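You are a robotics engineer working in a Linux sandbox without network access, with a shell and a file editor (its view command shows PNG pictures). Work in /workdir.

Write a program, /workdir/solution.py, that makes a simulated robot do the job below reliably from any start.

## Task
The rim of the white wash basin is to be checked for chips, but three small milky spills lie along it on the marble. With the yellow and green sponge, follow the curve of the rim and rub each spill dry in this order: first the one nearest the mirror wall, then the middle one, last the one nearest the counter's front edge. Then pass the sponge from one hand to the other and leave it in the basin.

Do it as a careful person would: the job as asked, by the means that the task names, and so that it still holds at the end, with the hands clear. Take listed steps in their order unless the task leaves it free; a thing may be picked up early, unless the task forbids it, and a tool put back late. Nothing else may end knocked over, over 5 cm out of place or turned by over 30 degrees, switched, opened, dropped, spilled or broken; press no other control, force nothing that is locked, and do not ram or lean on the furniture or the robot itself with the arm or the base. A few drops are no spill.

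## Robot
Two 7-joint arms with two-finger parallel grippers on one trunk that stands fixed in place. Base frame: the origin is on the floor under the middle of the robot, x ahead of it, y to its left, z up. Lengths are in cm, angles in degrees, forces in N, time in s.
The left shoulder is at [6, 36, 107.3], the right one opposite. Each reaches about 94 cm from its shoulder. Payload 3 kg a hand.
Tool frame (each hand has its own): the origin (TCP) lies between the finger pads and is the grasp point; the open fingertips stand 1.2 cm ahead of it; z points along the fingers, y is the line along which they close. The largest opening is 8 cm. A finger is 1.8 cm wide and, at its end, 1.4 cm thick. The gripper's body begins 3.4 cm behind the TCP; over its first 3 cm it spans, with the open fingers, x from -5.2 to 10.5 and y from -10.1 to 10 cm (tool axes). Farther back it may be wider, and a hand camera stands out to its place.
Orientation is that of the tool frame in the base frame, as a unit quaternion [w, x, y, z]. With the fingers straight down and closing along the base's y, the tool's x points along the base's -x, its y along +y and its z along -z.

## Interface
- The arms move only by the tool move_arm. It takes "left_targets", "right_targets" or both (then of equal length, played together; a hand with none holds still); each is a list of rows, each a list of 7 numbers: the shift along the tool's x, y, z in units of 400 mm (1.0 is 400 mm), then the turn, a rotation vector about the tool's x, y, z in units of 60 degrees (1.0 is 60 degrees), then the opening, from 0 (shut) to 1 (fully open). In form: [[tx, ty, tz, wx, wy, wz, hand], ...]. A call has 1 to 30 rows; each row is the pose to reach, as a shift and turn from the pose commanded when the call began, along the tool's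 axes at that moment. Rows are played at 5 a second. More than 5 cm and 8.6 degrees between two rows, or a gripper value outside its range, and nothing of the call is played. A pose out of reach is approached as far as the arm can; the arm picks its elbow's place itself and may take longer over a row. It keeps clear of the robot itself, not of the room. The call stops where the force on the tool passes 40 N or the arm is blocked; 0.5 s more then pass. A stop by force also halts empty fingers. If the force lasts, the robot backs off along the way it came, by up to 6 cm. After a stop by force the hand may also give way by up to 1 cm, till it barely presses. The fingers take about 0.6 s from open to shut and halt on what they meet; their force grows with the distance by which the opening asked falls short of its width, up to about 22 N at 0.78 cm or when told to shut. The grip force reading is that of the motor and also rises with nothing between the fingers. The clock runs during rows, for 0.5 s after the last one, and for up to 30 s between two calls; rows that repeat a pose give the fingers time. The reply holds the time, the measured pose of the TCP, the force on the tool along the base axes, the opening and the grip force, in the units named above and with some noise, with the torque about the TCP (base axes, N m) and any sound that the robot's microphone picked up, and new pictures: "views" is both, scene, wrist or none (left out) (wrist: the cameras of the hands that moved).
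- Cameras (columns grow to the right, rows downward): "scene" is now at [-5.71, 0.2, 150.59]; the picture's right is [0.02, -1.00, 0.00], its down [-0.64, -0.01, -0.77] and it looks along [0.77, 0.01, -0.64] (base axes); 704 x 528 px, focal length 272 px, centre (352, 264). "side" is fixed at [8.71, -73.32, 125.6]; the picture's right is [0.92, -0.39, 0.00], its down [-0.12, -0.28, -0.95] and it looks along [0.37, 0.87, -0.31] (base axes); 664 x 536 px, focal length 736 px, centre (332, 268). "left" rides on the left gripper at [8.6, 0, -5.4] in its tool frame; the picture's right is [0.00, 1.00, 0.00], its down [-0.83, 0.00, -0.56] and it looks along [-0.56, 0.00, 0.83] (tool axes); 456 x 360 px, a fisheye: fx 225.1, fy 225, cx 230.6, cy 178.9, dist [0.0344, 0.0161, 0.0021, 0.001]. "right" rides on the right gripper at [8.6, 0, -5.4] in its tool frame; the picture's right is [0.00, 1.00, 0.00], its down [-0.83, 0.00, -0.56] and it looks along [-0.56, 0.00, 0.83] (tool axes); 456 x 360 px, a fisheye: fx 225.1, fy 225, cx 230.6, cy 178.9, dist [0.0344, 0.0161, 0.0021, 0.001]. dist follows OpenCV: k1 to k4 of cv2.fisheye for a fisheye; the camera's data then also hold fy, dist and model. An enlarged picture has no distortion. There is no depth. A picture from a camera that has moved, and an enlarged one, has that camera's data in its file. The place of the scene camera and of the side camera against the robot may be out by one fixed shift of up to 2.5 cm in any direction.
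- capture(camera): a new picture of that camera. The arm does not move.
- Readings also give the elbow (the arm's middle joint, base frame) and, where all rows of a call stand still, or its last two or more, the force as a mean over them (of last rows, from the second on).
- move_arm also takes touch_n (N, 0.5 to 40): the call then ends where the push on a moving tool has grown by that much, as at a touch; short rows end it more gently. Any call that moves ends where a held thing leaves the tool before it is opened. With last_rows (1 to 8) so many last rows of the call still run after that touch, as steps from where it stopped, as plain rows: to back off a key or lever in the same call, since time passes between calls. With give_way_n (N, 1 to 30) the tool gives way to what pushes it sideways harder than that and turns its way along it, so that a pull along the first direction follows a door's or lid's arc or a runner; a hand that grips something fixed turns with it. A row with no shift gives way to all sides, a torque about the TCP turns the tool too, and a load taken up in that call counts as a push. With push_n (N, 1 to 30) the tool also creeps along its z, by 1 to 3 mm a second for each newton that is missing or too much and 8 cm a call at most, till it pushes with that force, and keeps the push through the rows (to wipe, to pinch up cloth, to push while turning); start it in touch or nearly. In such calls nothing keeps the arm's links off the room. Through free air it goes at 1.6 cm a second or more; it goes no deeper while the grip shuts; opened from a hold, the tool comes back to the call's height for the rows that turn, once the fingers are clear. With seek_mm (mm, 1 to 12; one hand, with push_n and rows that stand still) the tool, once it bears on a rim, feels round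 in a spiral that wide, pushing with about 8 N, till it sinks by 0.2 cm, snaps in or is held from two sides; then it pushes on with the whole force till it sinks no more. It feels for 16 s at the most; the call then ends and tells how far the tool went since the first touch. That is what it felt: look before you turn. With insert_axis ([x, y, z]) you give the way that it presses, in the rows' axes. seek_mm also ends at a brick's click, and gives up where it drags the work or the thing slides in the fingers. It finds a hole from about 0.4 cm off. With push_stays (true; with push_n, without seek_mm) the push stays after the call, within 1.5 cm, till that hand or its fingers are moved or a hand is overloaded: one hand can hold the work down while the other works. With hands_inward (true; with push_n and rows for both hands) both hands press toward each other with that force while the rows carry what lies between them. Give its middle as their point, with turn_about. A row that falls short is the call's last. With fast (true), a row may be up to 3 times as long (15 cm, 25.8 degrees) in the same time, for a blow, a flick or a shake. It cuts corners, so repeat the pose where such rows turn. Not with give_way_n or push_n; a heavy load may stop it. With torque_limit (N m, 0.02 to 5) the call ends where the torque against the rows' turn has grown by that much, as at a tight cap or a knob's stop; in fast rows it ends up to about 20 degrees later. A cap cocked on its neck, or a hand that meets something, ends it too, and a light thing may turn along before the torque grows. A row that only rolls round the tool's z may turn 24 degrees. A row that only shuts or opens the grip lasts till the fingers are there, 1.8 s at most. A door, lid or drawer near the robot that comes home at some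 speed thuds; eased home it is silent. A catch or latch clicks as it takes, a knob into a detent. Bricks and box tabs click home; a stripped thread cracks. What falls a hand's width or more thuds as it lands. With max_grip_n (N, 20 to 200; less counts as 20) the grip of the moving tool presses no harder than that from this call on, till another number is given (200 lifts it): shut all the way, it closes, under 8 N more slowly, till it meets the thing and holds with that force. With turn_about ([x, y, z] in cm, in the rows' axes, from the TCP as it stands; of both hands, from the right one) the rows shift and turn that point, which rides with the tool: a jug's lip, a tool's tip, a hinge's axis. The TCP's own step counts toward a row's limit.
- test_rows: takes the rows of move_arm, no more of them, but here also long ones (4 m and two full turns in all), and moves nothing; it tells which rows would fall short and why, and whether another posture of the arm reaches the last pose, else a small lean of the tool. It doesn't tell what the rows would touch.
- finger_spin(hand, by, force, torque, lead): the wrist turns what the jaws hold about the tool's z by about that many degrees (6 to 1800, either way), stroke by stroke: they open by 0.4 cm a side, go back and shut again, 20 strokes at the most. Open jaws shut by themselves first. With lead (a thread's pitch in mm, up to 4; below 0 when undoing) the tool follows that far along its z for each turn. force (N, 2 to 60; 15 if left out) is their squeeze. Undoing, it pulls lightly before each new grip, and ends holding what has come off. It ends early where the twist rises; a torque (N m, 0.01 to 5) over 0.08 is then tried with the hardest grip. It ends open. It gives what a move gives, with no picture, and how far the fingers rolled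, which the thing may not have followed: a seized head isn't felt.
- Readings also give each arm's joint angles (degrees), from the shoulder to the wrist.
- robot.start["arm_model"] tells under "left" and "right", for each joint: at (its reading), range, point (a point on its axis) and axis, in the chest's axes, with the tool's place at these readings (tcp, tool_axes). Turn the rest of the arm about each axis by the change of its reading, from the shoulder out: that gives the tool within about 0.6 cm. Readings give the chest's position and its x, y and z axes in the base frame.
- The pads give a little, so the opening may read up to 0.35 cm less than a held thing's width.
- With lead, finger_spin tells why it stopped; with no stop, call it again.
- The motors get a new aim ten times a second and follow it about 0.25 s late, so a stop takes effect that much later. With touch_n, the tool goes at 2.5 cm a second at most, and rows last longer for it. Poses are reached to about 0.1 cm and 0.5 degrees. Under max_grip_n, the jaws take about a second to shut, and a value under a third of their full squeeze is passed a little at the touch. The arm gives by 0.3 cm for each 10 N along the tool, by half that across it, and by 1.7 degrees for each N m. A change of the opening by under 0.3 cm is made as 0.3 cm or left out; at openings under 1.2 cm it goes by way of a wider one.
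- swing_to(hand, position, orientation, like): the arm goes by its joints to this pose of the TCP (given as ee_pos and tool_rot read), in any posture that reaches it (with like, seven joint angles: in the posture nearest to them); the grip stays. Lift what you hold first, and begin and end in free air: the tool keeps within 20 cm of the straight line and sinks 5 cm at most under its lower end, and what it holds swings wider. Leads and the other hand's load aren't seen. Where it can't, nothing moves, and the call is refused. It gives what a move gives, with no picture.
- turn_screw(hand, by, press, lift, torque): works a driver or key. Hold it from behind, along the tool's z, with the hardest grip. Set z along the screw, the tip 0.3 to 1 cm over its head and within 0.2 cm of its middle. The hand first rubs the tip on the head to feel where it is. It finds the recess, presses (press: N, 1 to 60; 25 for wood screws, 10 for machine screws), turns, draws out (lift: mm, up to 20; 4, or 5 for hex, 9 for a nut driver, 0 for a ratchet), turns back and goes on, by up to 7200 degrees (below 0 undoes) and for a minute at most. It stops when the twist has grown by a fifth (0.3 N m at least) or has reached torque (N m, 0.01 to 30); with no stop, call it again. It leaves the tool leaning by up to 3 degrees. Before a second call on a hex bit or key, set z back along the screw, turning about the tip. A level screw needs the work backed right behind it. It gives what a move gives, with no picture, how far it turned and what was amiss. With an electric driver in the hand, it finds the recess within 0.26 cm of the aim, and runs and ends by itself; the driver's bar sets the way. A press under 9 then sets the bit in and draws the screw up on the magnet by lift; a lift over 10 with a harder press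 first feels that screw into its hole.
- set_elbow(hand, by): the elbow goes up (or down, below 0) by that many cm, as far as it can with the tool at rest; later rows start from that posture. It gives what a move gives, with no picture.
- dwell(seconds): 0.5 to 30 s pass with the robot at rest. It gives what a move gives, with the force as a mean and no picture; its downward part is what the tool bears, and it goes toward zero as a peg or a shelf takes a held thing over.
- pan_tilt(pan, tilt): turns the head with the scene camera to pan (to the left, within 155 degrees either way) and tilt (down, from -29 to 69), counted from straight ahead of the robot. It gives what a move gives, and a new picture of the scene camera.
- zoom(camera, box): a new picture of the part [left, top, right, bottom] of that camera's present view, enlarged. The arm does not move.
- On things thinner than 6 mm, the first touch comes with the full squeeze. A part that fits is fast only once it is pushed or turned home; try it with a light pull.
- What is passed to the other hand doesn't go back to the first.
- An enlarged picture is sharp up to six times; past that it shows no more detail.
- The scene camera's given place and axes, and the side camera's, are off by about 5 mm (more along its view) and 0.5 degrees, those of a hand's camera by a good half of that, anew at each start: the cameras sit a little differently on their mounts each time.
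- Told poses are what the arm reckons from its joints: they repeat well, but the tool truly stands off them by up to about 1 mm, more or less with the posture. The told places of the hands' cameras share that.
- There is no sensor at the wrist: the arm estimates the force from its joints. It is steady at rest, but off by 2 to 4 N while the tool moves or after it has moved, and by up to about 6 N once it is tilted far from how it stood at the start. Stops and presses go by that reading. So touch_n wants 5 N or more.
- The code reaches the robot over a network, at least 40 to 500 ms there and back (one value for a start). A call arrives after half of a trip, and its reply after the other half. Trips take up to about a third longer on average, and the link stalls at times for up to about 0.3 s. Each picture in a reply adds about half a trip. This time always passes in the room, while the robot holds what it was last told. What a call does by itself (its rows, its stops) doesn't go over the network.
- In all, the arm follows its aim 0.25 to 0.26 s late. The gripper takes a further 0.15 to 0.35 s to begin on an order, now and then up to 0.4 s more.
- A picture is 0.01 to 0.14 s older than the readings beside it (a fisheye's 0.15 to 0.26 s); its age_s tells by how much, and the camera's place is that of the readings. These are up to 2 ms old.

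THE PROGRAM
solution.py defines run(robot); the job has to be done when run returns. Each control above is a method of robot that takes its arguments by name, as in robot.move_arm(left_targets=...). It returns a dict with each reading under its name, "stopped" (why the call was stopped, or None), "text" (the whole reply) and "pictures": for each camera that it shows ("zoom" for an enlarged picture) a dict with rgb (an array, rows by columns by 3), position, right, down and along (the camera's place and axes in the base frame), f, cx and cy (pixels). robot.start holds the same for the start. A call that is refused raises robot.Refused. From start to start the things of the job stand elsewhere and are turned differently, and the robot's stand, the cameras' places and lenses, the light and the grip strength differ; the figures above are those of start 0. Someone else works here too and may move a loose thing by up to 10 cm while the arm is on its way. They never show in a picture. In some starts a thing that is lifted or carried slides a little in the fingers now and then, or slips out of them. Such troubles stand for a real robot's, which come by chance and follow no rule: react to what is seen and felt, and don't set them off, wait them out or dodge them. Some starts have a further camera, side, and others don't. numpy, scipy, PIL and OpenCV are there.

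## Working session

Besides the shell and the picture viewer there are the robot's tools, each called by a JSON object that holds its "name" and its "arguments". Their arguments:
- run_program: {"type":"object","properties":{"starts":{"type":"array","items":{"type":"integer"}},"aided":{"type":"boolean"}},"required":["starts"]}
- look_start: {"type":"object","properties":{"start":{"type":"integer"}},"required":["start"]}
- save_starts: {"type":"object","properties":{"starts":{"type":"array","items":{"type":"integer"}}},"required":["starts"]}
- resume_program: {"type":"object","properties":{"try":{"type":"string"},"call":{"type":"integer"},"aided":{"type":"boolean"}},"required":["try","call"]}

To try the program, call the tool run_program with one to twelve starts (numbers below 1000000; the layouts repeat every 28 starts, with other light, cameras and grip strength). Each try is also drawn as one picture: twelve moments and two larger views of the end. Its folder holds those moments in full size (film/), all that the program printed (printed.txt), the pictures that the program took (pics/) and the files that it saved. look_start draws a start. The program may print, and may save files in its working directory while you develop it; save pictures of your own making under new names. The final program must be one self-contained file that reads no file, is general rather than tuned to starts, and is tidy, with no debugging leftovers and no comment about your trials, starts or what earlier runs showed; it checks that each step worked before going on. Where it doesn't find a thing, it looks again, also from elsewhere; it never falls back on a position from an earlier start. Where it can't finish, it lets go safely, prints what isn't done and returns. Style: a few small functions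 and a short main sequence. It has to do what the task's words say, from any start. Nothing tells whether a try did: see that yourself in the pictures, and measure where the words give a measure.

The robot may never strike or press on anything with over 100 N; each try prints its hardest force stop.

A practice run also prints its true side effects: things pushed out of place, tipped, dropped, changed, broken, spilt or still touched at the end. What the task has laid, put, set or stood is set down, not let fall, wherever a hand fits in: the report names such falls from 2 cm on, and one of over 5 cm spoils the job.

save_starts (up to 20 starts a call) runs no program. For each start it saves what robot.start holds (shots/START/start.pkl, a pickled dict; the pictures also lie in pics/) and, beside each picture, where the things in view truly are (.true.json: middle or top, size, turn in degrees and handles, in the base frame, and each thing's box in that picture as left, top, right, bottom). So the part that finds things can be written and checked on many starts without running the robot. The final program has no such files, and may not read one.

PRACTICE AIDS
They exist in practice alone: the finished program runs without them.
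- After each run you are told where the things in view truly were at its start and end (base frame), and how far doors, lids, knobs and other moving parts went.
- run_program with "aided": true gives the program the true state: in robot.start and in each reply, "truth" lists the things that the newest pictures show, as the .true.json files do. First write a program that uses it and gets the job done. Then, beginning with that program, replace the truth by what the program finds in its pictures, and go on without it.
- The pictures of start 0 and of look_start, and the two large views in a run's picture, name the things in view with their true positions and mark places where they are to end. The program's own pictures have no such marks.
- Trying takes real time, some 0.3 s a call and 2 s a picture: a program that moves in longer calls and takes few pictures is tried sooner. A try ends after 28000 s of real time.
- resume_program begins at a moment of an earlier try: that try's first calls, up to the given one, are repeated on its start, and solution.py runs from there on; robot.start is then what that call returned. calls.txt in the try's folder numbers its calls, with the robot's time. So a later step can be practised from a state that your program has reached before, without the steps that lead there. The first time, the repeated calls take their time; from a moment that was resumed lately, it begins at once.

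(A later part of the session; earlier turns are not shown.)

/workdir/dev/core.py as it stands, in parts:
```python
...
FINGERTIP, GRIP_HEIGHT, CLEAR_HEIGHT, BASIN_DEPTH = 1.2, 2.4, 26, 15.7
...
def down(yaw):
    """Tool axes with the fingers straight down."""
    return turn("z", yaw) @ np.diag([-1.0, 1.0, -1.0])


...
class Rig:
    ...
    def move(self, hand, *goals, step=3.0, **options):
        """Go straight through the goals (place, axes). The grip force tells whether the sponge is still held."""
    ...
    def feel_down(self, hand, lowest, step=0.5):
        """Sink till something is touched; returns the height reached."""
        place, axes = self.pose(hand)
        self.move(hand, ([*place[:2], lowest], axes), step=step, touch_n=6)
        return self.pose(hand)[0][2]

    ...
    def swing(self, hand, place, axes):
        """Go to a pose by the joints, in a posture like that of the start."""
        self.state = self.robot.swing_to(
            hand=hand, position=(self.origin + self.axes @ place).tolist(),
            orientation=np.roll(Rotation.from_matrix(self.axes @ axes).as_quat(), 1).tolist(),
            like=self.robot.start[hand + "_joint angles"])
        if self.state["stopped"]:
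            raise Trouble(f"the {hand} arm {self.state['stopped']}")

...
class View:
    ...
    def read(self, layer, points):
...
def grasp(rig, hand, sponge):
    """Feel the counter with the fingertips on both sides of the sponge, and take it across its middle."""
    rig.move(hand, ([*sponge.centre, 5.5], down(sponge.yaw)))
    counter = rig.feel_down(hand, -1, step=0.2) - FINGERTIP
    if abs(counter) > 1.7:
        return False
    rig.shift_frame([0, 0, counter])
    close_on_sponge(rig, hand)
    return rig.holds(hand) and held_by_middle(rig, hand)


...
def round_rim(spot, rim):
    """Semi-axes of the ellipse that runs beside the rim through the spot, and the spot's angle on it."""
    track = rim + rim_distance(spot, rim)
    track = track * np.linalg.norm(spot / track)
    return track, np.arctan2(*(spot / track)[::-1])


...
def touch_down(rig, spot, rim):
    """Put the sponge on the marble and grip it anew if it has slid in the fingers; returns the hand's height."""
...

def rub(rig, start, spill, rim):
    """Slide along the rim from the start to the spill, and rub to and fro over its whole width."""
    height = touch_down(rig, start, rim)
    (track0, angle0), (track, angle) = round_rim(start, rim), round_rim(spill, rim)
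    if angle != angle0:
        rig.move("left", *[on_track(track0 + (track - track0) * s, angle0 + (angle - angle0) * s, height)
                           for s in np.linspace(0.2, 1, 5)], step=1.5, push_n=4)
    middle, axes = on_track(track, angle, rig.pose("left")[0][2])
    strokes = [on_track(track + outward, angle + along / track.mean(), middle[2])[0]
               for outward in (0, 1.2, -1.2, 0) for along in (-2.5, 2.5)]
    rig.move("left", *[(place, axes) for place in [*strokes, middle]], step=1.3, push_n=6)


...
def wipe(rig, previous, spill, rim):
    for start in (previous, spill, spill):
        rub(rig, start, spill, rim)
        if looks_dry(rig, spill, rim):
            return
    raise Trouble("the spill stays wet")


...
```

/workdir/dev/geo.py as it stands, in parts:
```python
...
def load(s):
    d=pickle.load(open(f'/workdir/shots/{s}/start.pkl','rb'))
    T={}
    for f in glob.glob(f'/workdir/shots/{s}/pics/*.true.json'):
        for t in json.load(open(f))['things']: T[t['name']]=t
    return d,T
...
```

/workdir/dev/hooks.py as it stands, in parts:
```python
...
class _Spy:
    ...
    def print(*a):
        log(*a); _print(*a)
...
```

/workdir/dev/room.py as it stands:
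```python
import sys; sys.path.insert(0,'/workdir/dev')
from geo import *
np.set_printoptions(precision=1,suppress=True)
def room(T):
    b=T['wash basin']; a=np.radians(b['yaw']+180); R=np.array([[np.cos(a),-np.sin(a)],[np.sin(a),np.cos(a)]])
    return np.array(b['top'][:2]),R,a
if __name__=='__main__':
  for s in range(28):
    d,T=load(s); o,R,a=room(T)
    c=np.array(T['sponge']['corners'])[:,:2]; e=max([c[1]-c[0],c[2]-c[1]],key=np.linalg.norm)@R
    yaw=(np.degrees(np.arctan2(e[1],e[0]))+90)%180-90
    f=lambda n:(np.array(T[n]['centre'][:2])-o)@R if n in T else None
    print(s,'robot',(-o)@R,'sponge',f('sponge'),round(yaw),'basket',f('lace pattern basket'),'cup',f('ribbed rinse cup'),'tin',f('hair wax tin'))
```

View /workdir/runs/018_start5/film.png

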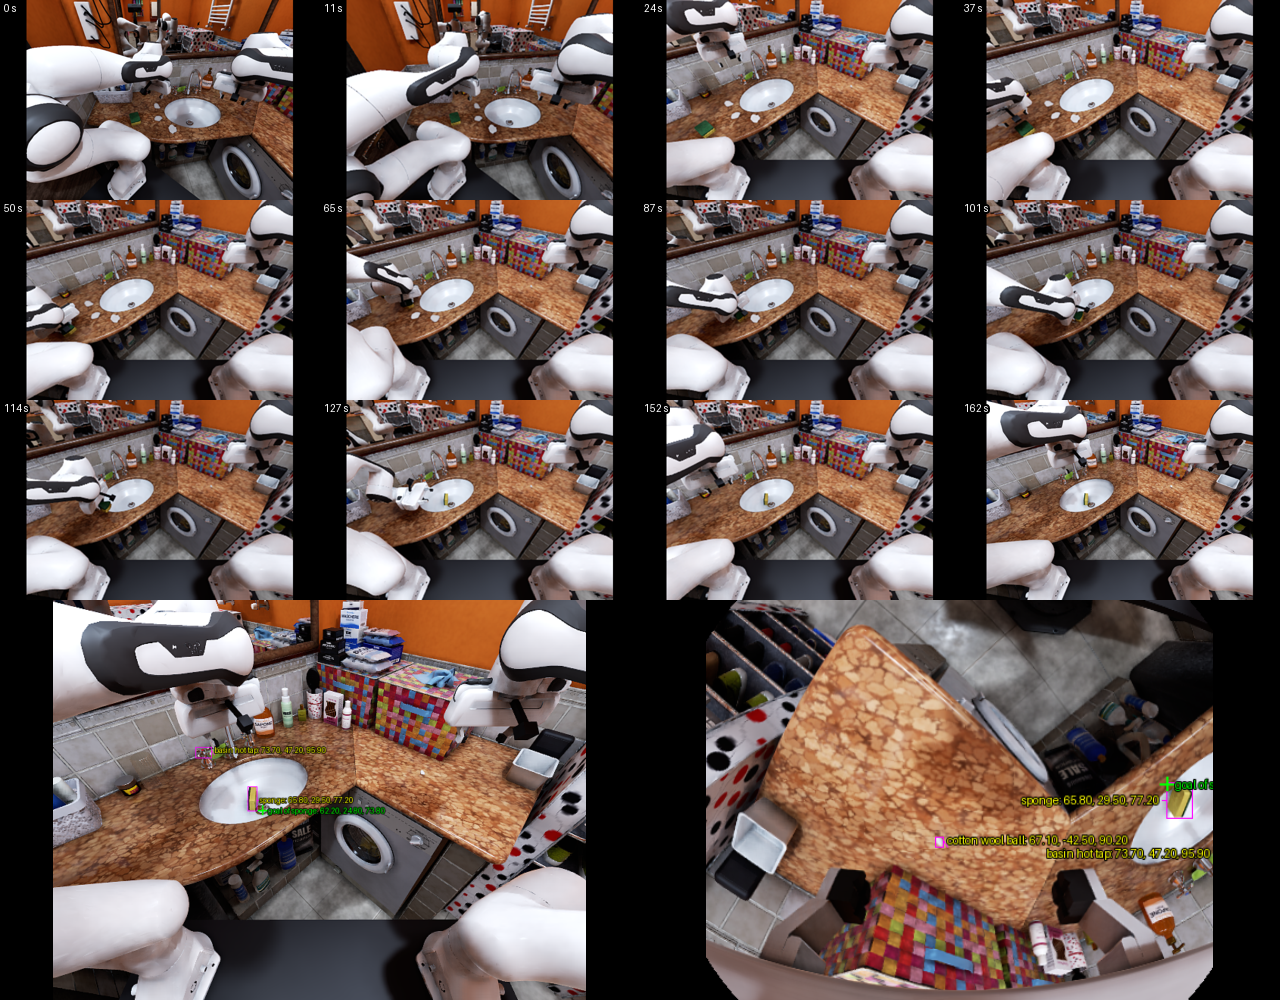

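```bash
cd /workdir && sed -n 1,40p runs/018_start5/spy.txt | cut -c1-420 | sed 's/  */ /g' | grep -v "^#" | sed -n 14,30p; echo; for d in runs/01[23467]_start5 runs/014_start1013 runs/015_start2037; do echo $d; grep -h "grasp/feel_down\|grasp/move" $d/spy.txt | head -3 | sed 's/  */ /g' | cut -c1-330; done; python - <<'EOF'
import pickle,glob
f=glob.glob('/workdir/shots/5/start.pkl')[0]
s=pickle.load(open(f,'rb'))
print([j['range'] for j in s['arm_model']['left']['joints']] if 'joints' in s['arm_model']['left'] else s['arm_model']['left'].keys())
EOF
```

```text
 [ -5.67 28.24]
 [-16.28 20.21]]
21 t=30.8 fetch/seek_sponge/grip L n=3 p=[-7.03 35.99 30.08] yaw=-0 F=[-0.4, -1.5, 0.1] o=8.01 g=0.1 J=[-22 -51 2 144 2 87 23] el=[-51. 55. 45.] TRUE [-4.95 45.34 2.25] yaw 12 top 3.9
22 t=31.9 fetch/seek_sponge/tour/move L n=1 p=[-7.03 35.94 29.96] yaw=-0 F=[-0.6, -0.8, -0.8] o=8.01 g=0.0 J=[-22 -51 2 144 1 87 23] el=[-51. 55. 45.] TRUE [-4.95 45.34 2.25] yaw 12 top 3.9
24 t=None fetch/seek_sponge/tour/look {'camera': 'left'} TRUE [-4.95 45.34 2.25] yaw 12 top 3.9
25 t=36.7 fetch/seek_sponge/move L n=9 p=[-4.81 44.81 11.69] yaw=12 F=[0.6, -0.9, 1.8] o=8.01 g=0.1 J=[-31 -48 -8 170 -7 58 24] el=[-50. 53. 46.] TRUE [-4.95 45.34 2.25] yaw 12 top 3.9
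27 t=None fetch/seek_sponge/look {'camera': 'left'} TRUE [-4.95 45.34 2.25] yaw 12 top 3.9
28 t=40.3 fetch/grasp/move L n=3 p=[-4.67 44.97 5.49] yaw=12 F=[-0.3, -1.0, 0.0] o=8.01 g=0.1 J=[-13 -43 -34 174 -30 49 39] el=[-44. 60. 46.] TRUE [-4.95 45.34 2.25] yaw 12 top 3.9
29 t=45.1 fetch/grasp/feel_down/move {'touch_n': 6} L n=30 p=[-4.63 44.93 1.89] yaw=12 F=[0.4, -0.6, 0.5] o=8.01 g=0.1 J=[ 0 -41 -52 174 -47 45 49] el=[-40. 64. 45.] STOP row 20 (left hand): the force on the tool passed its limit at 40 N (the readings are from after the stop) >> stops so far: 1, the hardest at 40 N | TRUE [-4.95 45.34 2.25] yaw 12 top 3.9
30 t=46.2 fetch/grasp/close_on_sponge/move L n=1 p=[-4.64 44.93 2.38] yaw=12 F=[-0.3, -1.1, -0.3] o=8.01 g=0.0 J=[ -1 -44 -51 173 -46 49 49] el=[-42. 65. 44.] >> stops so far: 1, the hardest at 40 N TRUE [-4.95 45.34 1.56] yaw 12 top 3.2
31 t=49.0 fetch/grasp/close_on_sponge/grip L n=3 p=[-4.64 44.93 2.41] yaw=12 F=[-0.1, -1.7, 1.8] o=3.5 g=9.4 J=[ -1 -44 -50 173 -46 49 49] el=[-42. 65. 44.] >> stops so far: 1, the hardest at 40 N TRUE [-4.8 44.77 1.66] yaw 12 top 3.3
33 t=None fetch/grasp/held_by_middle/look {'camera': 'left'} TRUE [-4.8 44.77 1.66] yaw 12 top 3.3
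34 t=52.1 fetch/rise/move L n=1 p=[-4.66 44.94 4.97] yaw=12 F=[-0.2, -0.4, -0.4] o=3.49 g=8.8 J=[ -2 -50 -47 172 -42 55 48] el=[-44. 66. 42.] >> stops so far: 1, the hardest at 40 N TRUE [-4.88 44.84 3.96] yaw 12 top 5.8
35 t=53.8 fetch/move L n=3 p=[-4.66 35.95 5.04] yaw=12 F=[-1.0, -1.5, -1.5] o=3.49 g=8.7 J=[ 13 -40 -42 169 -35 49 60] el=[-37. 64. 46.] >> stops so far: 1, the hardest at 40 N TRUE [-4.85 35.79 3.96] yaw 12 top 5.8
36 t=56.1 wipe/rub/touch_down/move L n=7 p=[ 8.41 27.62 4.53] yaw=-20 F=[0.1, -2.3, -0.8] o=3.49 g=8.2 J=[ 48 -9 -67 144 -14 40 16] el=[-25. 49. 49.] >> stops so far: 1, the hardest at 40 N TRUE [ 8.24 27.62 3.46] yaw -20 top 5.3
37 t=58.4 wipe/rub/touch_down/feel_down/move {'touch_n': 6} L n=7 p=[ 8.43 27.62 2.41] yaw=-20 F=[-0.2, -1.8, 2.2] o=3.5 g=8.6 J=[ 53 -3 -71 145 -5 35 10] el=[-25. 46. 49.] STOP row 7 (left hand): touch >> stops so far: 1, the hardest at 40 N | TRUE [ 8.17 27.54 1.66] yaw -20 top 3.3
38 t=65.3 wipe/rub/move {'push_n': 6} L n=30 p=[ 7.47 27.88 2. ] yaw=-20 F=[2.7, -0.6, 4.5] o=3.5 g=8.6 J=[ 59 -8 -78 147 -13 36 15] el=[-24. 48. 49.] >> stops so far: 1, the hardest at 40 N TRUE [ 7.32 27.81 1.56] yaw -21 top 3.3

runs/012_start5
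runs/013_start5
runs/016_start5
25 t=36.9 fetch/grasp/move L n=10 p=[-4.69 44.91 11.03] yaw=11 F=[-0.7, -1.7, -0.2] o=8.01 g=0.1 J=[-31 -47 -8 170 -7 57 23] el=[-49. 53. 46.] TRUE [-4.77 45.36 2.25] yaw 12 top 3.9
28 t=40.4 fetch/grasp/move L n=2 p=[-4.49 44.95 5.46] yaw=11 F=[-0.9, -0.6, -0.8] o=8.01 g=0.1 J=[-14 -42 -32 174 -28 48 37] el=[-44. 60. 47.] TRUE [-4.77 45.36 2.25] yaw 12 top 3.9
29 t=45.3 fetch/grasp/feel_down/move {'touch_n': 6} L n=30 p=[-4.47 44.99 1.87] yaw=11 F=[-0.7, -0.4, 0.8] o=8.01 g=0.1 J=[ 0 -41 -52 174 -47 45 48] el=[-40. 64. 46.] STOP row 20 (left hand): touch TRUE [-4.77 45.36 2.25] yaw 12 top 3.9
runs/017_start5
28 t=40.9 fetch/grasp/move L n=3 p=[-4.72 44.97 5.47] yaw=13 F=[0.2, -1.1, 0.2] o=8.01 g=0.2 J=[-13 -43 -33 173 -30 49 39] el=[-44. 60. 46.] TRUE [-4.95 45.33 2.25] yaw 12 top 3.9
29 t=45.9 fetch/grasp/feel_down/move {'touch_n': 6} L n=30 p=[-4.73 44.92 1.87] yaw=12 F=[0.8, -0.8, 0.5] o=8.01 g=0.1 J=[ 0 -41 -52 174 -47 46 49] el=[-40. 64. 46.] STOP row 20 (left hand): touch TRUE [-4.95 45.33 2.25] yaw 12 top 3.9
111 t=212.2 fetch/grasp/move L n=3 p=[-7.75 21.3 5.53] yaw=44 F=[-1.1, -2.2, -0.4] o=8.01 g=0.0 J=[-39 -28 45 160 28 45 70] el=[-43. 43. 48.] TRUE [-7.84 21.87 1.58] yaw 44 top 3.2
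runs/014_start1013
runs/015_start2037
dict_keys(['at', 'range', 'point', 'axis', 'slides', 'tcp', 'tool_axes'])grep: runs/012_start5/spy.txt: No such file or directory
```

```bash
cd /workdir && ls runs/018_start5 runs/018_start5/film; sed -n 25,33p runs/018_start5/calls.txt | cut -c1-300; cat dev/fk.py | head -60
```

```text
runs/018_start5:
calls.txt
film
film.png
pics
printed.txt
solution.py
spy.txt

runs/018_start5/film:
00_0s.png
01_11s.png
02_24s.png
03_37s.png
04_50s.png
05_65s.png
06_87s.png
07_101s.png
08_114s.png
09_127s.png
10_152s.png
11_162s.png
25 36.7 s move_arm
26 38.1 s dwell
27 38.5 s capture
28 40.3 s move_arm
29 45.1 s move_arm
30 46.2 s move_arm
31 49.0 s move_arm
32 50.4 s dwell
33 50.8 s capture
import sys,re; sys.path.insert(0,'/workdir/dev')
import numpy as np, geo
from room import room
from scipy.spatial.transform import Rotation as Rot
np.set_printoptions(precision=1,suppress=True,linewidth=200)
M=geo.load(0)[0]['arm_model']
def fk(h,J):
    m=M[h]; R=np.eye(3); t=np.zeros(3); pts=[]; axs=[]
    for at,p,a,j in zip(m['at'],m['point'],m['axis'],J):
        p=np.array(p); a=np.array(a); pts.append(R@p+t); axs.append(R@a)
        r=Rot.from_rotvec(a/np.linalg.norm(a)*np.radians(j-at)).as_matrix()
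        t=t+R@(p-r@p); R=R@r
    pts.append(R@np.array(m['tcp'])+t)
    return np.array(pts)+[0,0,107.3],np.array(axs),R@np.array(m['tool_axes']).T
def toroom(s,P):
    o,R,a=room(geo.load(s%28)[1]); P=np.atleast_2d(P); return np.c_[(P[:,:2]-o)@R,P[:,2]-89.5]
a=np.linspace(0,np.pi,20)
SP=np.vstack([np.c_[9.7-9.3*np.cos(a),np.full(20,-2.7),17.9+9.3*np.sin(a)],[[0.4,-2.7,16.8]],np.c_[np.full(8,19),np.full(8,-2.7),np.linspace(0,18,8)]])
def clear(s,h,J):
    P,A,R=fk(h,J); z=R[:,2]; tcp=P[7]
    j7=tcp-z*21
    seg=lambda p,q,r:[(p+(q-p)*u,r) for u in np.linspace(0,1,8)]
    parts={'fore':seg(P[3],P[4],6.2),'wrist':seg(P[4]-A[5]*5,P[4]+A[5]*5,5.5)+seg(P[4],j7,5),'j7':seg(tcp-z*11,tcp-z*24,5),'hand':seg(tcp-z*6.5-R[:,1]*7.5,tcp-z*6.5+R[:,1]*7.5,3.2)+seg(tcp-z*7,tcp-z*7+R[:,0]*9,2.8)}
    out={}
    for k,v in parts.items():
        C=toroom(s,np.array([c for c,_ in v])); r=np.array([r for _,r in v])
        out[k]=round(float((np.linalg.norm(C[:,None]-SP,axis=-1).min(1)-r-1.3).min()),1)
    return toroom(s,P[[3,4,7]]),out
if __name__=='__main__':
    d=sys.argv[1]; s=int(re.search(r'start(\d+)',d).group(1))
    for l in open(d+'/spy.txt'):
        m=re.search(r' R n=.*? J=\[(.*?)\]',l)
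        if m:
            J=[float(x) for x in m.group(1).split()]; P,c=clear(s,'right',J)
            print(l.split()[0],l.split()[2],J,'elbow',P[0],'wrist',P[1],'tcp',P[2],c)
```

```bash
cd /workdir && for d in runs/018_start4 runs/017_start5 runs/018_start3 runs/016_start11; do echo $d; python dev/fk.py $d | grep put_in_basin | sed 's/\[[^]]*\] elbow.*tcp//' | cut -c1-170; done; echo; grep -h "grasp/feel_down" runs/01[678]*/spy.txt | grep -o "p=\[[^]]*\]" | sed 's/p=\[//; s/\]//' | awk '{printf "%.1f ", $3-1.2}'; echo; grep -n "feel_down\|touch_n" dev/core_v1.py
```

```text
runs/018_start4
154 put_in_basin/move  [-11.2  22.5   6.1] {'fore': 20.6, 'wrist': 16.5, 'j7': 21.4, 'hand': 17.9}
155 put_in_basin/move  [-10.8  22.6   6.3] {'fore': 20.6, 'wrist': 16.5, 'j7': 21.4, 'hand': 17.3}
156 put_in_basin/move  [-3.   7.2 -8. ] {'fore': 9.1, 'wrist': 4.7, 'j7': 4.1, 'hand': 11.9}
157 put_in_basin/feel_down/move  [ -3.1   7.5 -13.5] {'fore': 11.8, 'wrist': 7.8, 'j7': 6.1, 'hand': 13.3}
158 put_in_basin/feel_down/move  [ -2.8   6.6 -13.5] {'fore': 11.2, 'wrist': 7.2, 'j7': 5.3, 'hand': 12.6}
159 put_in_basin/grip  [ -2.8   6.6 -13.5] {'fore': 11.2, 'wrist': 7.2, 'j7': 5.3, 'hand': 12.6}
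160 put_in_basin/rise/move  [-3.3  6.5 -9.8] {'fore': 9.5, 'wrist': 5.1, 'j7': 4.0, 'hand': 11.9}
161 put_in_basin/move  [-7.9  7.   3.6] {'fore': 10.5, 'wrist': 7.3, 'j7': 6.5, 'hand': 6.8}
164 put_in_basin/move  [-17.8  10.6  25.4] {'fore': 27.6, 'wrist': 25.1, 'j7': 20.9, 'hand': 14.7}
runs/017_start5
132 put_in_basin/move  [-12.5  19.1  16. ] {'fore': 26.1, 'wrist': 19.2, 'j7': 17.0, 'hand': 12.3}
152 put_in_basin/move  [-11.7  21.6   6.1] {'fore': 25.3, 'wrist': 21.6, 'j7': 20.7, 'hand': 16.9}
153 put_in_basin/move  [-3.6  4.8 -8. ] {'fore': 8.4, 'wrist': 3.1, 'j7': 2.4, 'hand': 11.2}
154 put_in_basin/feel_down/move  [ -3.5   5.6 -14.1] {'fore': 11.0, 'wrist': 7.2, 'j7': 5.2, 'hand': 13.0}
155 put_in_basin/feel_down/move  [ -3.4   4.7 -13.7] {'fore': 10.3, 'wrist': 6.5, 'j7': 4.4, 'hand': 12.4}
156 put_in_basin/grip  [ -3.3   5.9 -13.4] {'fore': 10.5, 'wrist': 6.8, 'j7': 4.9, 'hand': 12.7}
157 put_in_basin/rise/move  [ -3.6   5.3 -10. ] {'fore': 9.1, 'wrist': 4.4, 'j7': 3.1, 'hand': 11.7}
158 put_in_basin/move  [-8.1  6.6  3.7] {'fore': 13.5, 'wrist': 7.1, 'j7': 6.2, 'hand': 6.5}
161 put_in_basin/move  [-17.9  10.5  26. ] {'fore': 32.2, 'wrist': 27.3, 'j7': 21.4, 'hand': 15.4}
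runs/018_start3
116 put_in_basin/move  [-11.9  23.9   8.7] {'fore': 22.6, 'wrist': 18.6, 'j7': 23.1, 'hand': 17.0}
135 put_in_basin/move  [-12.3  23.    5.8] {'fore': 21.7, 'wrist': 17.5, 'j7': 22.4, 'hand': 18.5}
136 put_in_basin/move  [-3.8  6.9 -8.2] {'fore': 9.1, 'wrist': 5.0, 'j7': 4.3, 'hand': 12.3}
137 put_in_basin/feel_down/move  [ -3.6   7.5 -13.3] {'fore': 11.7, 'wrist': 8.0, 'j7': 6.3, 'hand': 13.8}
138 put_in_basin/feel_down/move  [ -3.3   6.7 -13.3] {'fore': 11.1, 'wrist': 7.3, 'j7': 5.5, 'hand': 13.0}
139 put_in_basin/grip  [ -3.3   6.7 -13.3] {'fore': 11.1, 'wrist': 7.3, 'j7': 5.5, 'hand': 13.0}
140 put_in_basin/rise/move  [ -4.5   6.9 -10.4] {'fore': 10.2, 'wrist': 6.1, 'j7': 4.9, 'hand': 13.2}
141 put_in_basin/move  [-8.5  7.9  4. ] {'fore': 11.2, 'wrist': 8.4, 'j7': 7.5, 'hand': 7.2}
144 put_in_basin/move  [-18.   11.3  26.7] {'fore': 28.1, 'wrist': 25.4, 'j7': 22.2, 'hand': 16.2}
runs/016_start11
78 put_in_basin/move  [-11.9  21.8   6.2] {'fore': 20.7, 'wrist': 16.6, 'j7': 21.2, 'hand': 17.8}
79 put_in_basin/move  [-11.8  22.1   6.3] {'fore': 20.7, 'wrist': 16.5, 'j7': 21.3, 'hand': 17.4}
80 put_in_basin/move  [-3.5  6.2 -7.5] {'fore': 8.4, 'wrist': 3.8, 'j7': 3.3, 'hand': 11.7}
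81 put_in_basin/feel_down/move  [ -4.1   5.9 -13.7] {'fore': 11.5, 'wrist': 7.4, 'j7': 5.5, 'hand': 13.4}
82 put_in_basin/feel_down/move  [ -3.5   6.5 -13.5] {'fore': 11.3, 'wrist': 7.3, 'j7': 5.5, 'hand': 13.2}
83 put_in_basin/grip  [ -3.2   6.5 -13.3] {'fore': 11.3, 'wrist': 7.1, 'j7': 5.3, 'hand': 12.8}
84 put_in_basin/rise/move  [-4.   6.3 -9.6] {'fore': 9.5, 'wrist': 5.1, 'j7': 4.1, 'hand': 12.4}
85 put_in_basin/move  [-8.1  7.1  4. ] {'fore': 10.7, 'wrist': 7.6, 'j7': 6.7, 'hand': 6.6}
88 put_in_basin/move  [-18.5  10.9  26.1] {'fore': 28.1, 'wrist': 25.4, 'j7': 22.0, 'hand': 15.9}

-0.0 0.0 -0.0 0.0 0.1 0.0 0.0 -0.1 0.5 0.1 0.7 0.3 0.0 0.7 0.0 0.0 -0.0 0.1 0.1 -0.0 0.1 0.6 -0.0 0.4 -0.0 0.1 0.7 -0.0 0.0 0.3 0.0 0.1 0.0 0.0 0.0 0.6 -0.0 0.0 0.1 0.0 0.0 0.9 -0.0 -0.0 -0.0 0.7 0.2 0.0 0.0 
90:                if "touch_n" in options:
100:    def feel_down(self, hand, lowest, step=0.5):
102:        if not self.move(hand, ([*place[:2], lowest], axes), step=step, touch_n=6):
273:    height = rig.feel_down("left", 2.5, step=0.2)
295:        counter = rig.feel_down("left", -0.4, step=0.2) - FINGERTIP
352:        height = rig.feel_down("left", 1.4)
393:    floor = rig.feel_down("right", -20)
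```

```bash
cd /workdir && python - <<'EOF'
s=open('dev/core.py').read()
def rep(a,b):
    global s
    assert s.count(a)==1,a
    s=s.replace(a,b)
rep('counter = rig.feel_down(hand, -1, step=0.2) - FINGERTIP','counter = rig.feel_down(hand, -1, step=0.1) - FINGERTIP')
rep('rig.move(hand, ([*sponge.centre, 5.5], down(sponge.yaw)))','rig.move(hand, ([*sponge.centre, 5], down(sponge.yaw)))')
rep('"""Go to a pose by the joints, in a posture like that of the start."""','"""Go to a pose by the joints, in a posture like the arm\'s first one."""')
rep('''def rub(rig, start, spill, rim):
    """Slide along the rim from the start to the spill, and rub to and fro over its whole width."""
    height = touch_down(rig, start, rim)
    (track0, angle0), (track, angle) = round_rim(start, rim), round_rim(spill, rim)
''','''def rub(rig, spot, spill, rim):
    """Slide along the rim from the spot to the spill, and rub to and fro over its whole width."""
    height = touch_down(rig, spot, rim)
    (track0, angle0), (track, angle) = round_rim(spot, rim), round_rim(spill, rim)
''')
rep('''    for start in (previous, spill, spill):
        rub(rig, start, spill, rim)
''','''    """Come from the previous spill and rub this one till it is dry."""
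    for spot in (previous, spill, spill):
        rub(rig, spot, spill, rim)
''')
rep('"""Feel the counter with the fingertips on both sides of the sponge, and take it across its middle."""','"""Feel gently for the counter on both sides of the sponge, and take the sponge across its middle."""')
open('dev/core.py','w').write(s)
EOF
cp dev/core.py solution.py; python -m pyflakes solution.py 2>&1 | head; awk 'length>120' solution.py; wc -l solution.py
python - <<'EOF'
print([(s,s%28) for s in range(3001,3029)])
EOF
```

```text
python3.13: No module named pyflakes
537 solution.py
[(3001, 5), (3002, 6), (3003, 7), (3004, 8), (3005, 9), (3006, 10), (3007, 11), (3008, 12), (3009, 13), (3010, 14), (3011, 15), (3012, 16), (3013, 17), (3014, 18), (3015, 19), (3016, 20), (3017, 21), (3018, 22), (3019, 23), (3020, 24), (3021, 25), (3022, 26), (3023, 27), (3024, 0), (3025, 1), (3026, 2), (3027, 3), (3028, 4)]
```

```bash
cd /workdir && sed -i 's/rig.move(hand, (\[\*sponge.centre, 5\], down(sponge.yaw)))/rig.move(hand, ([*sponge.centre, 5.5], down(sponge.yaw)))/' dev/core.py && grep -n "sponge.centre, 5" dev/core.py && cp dev/core.py solution.py
```

```text
339:    rig.move(hand, ([*sponge.centre, 5.5], down(sponge.yaw)))
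```

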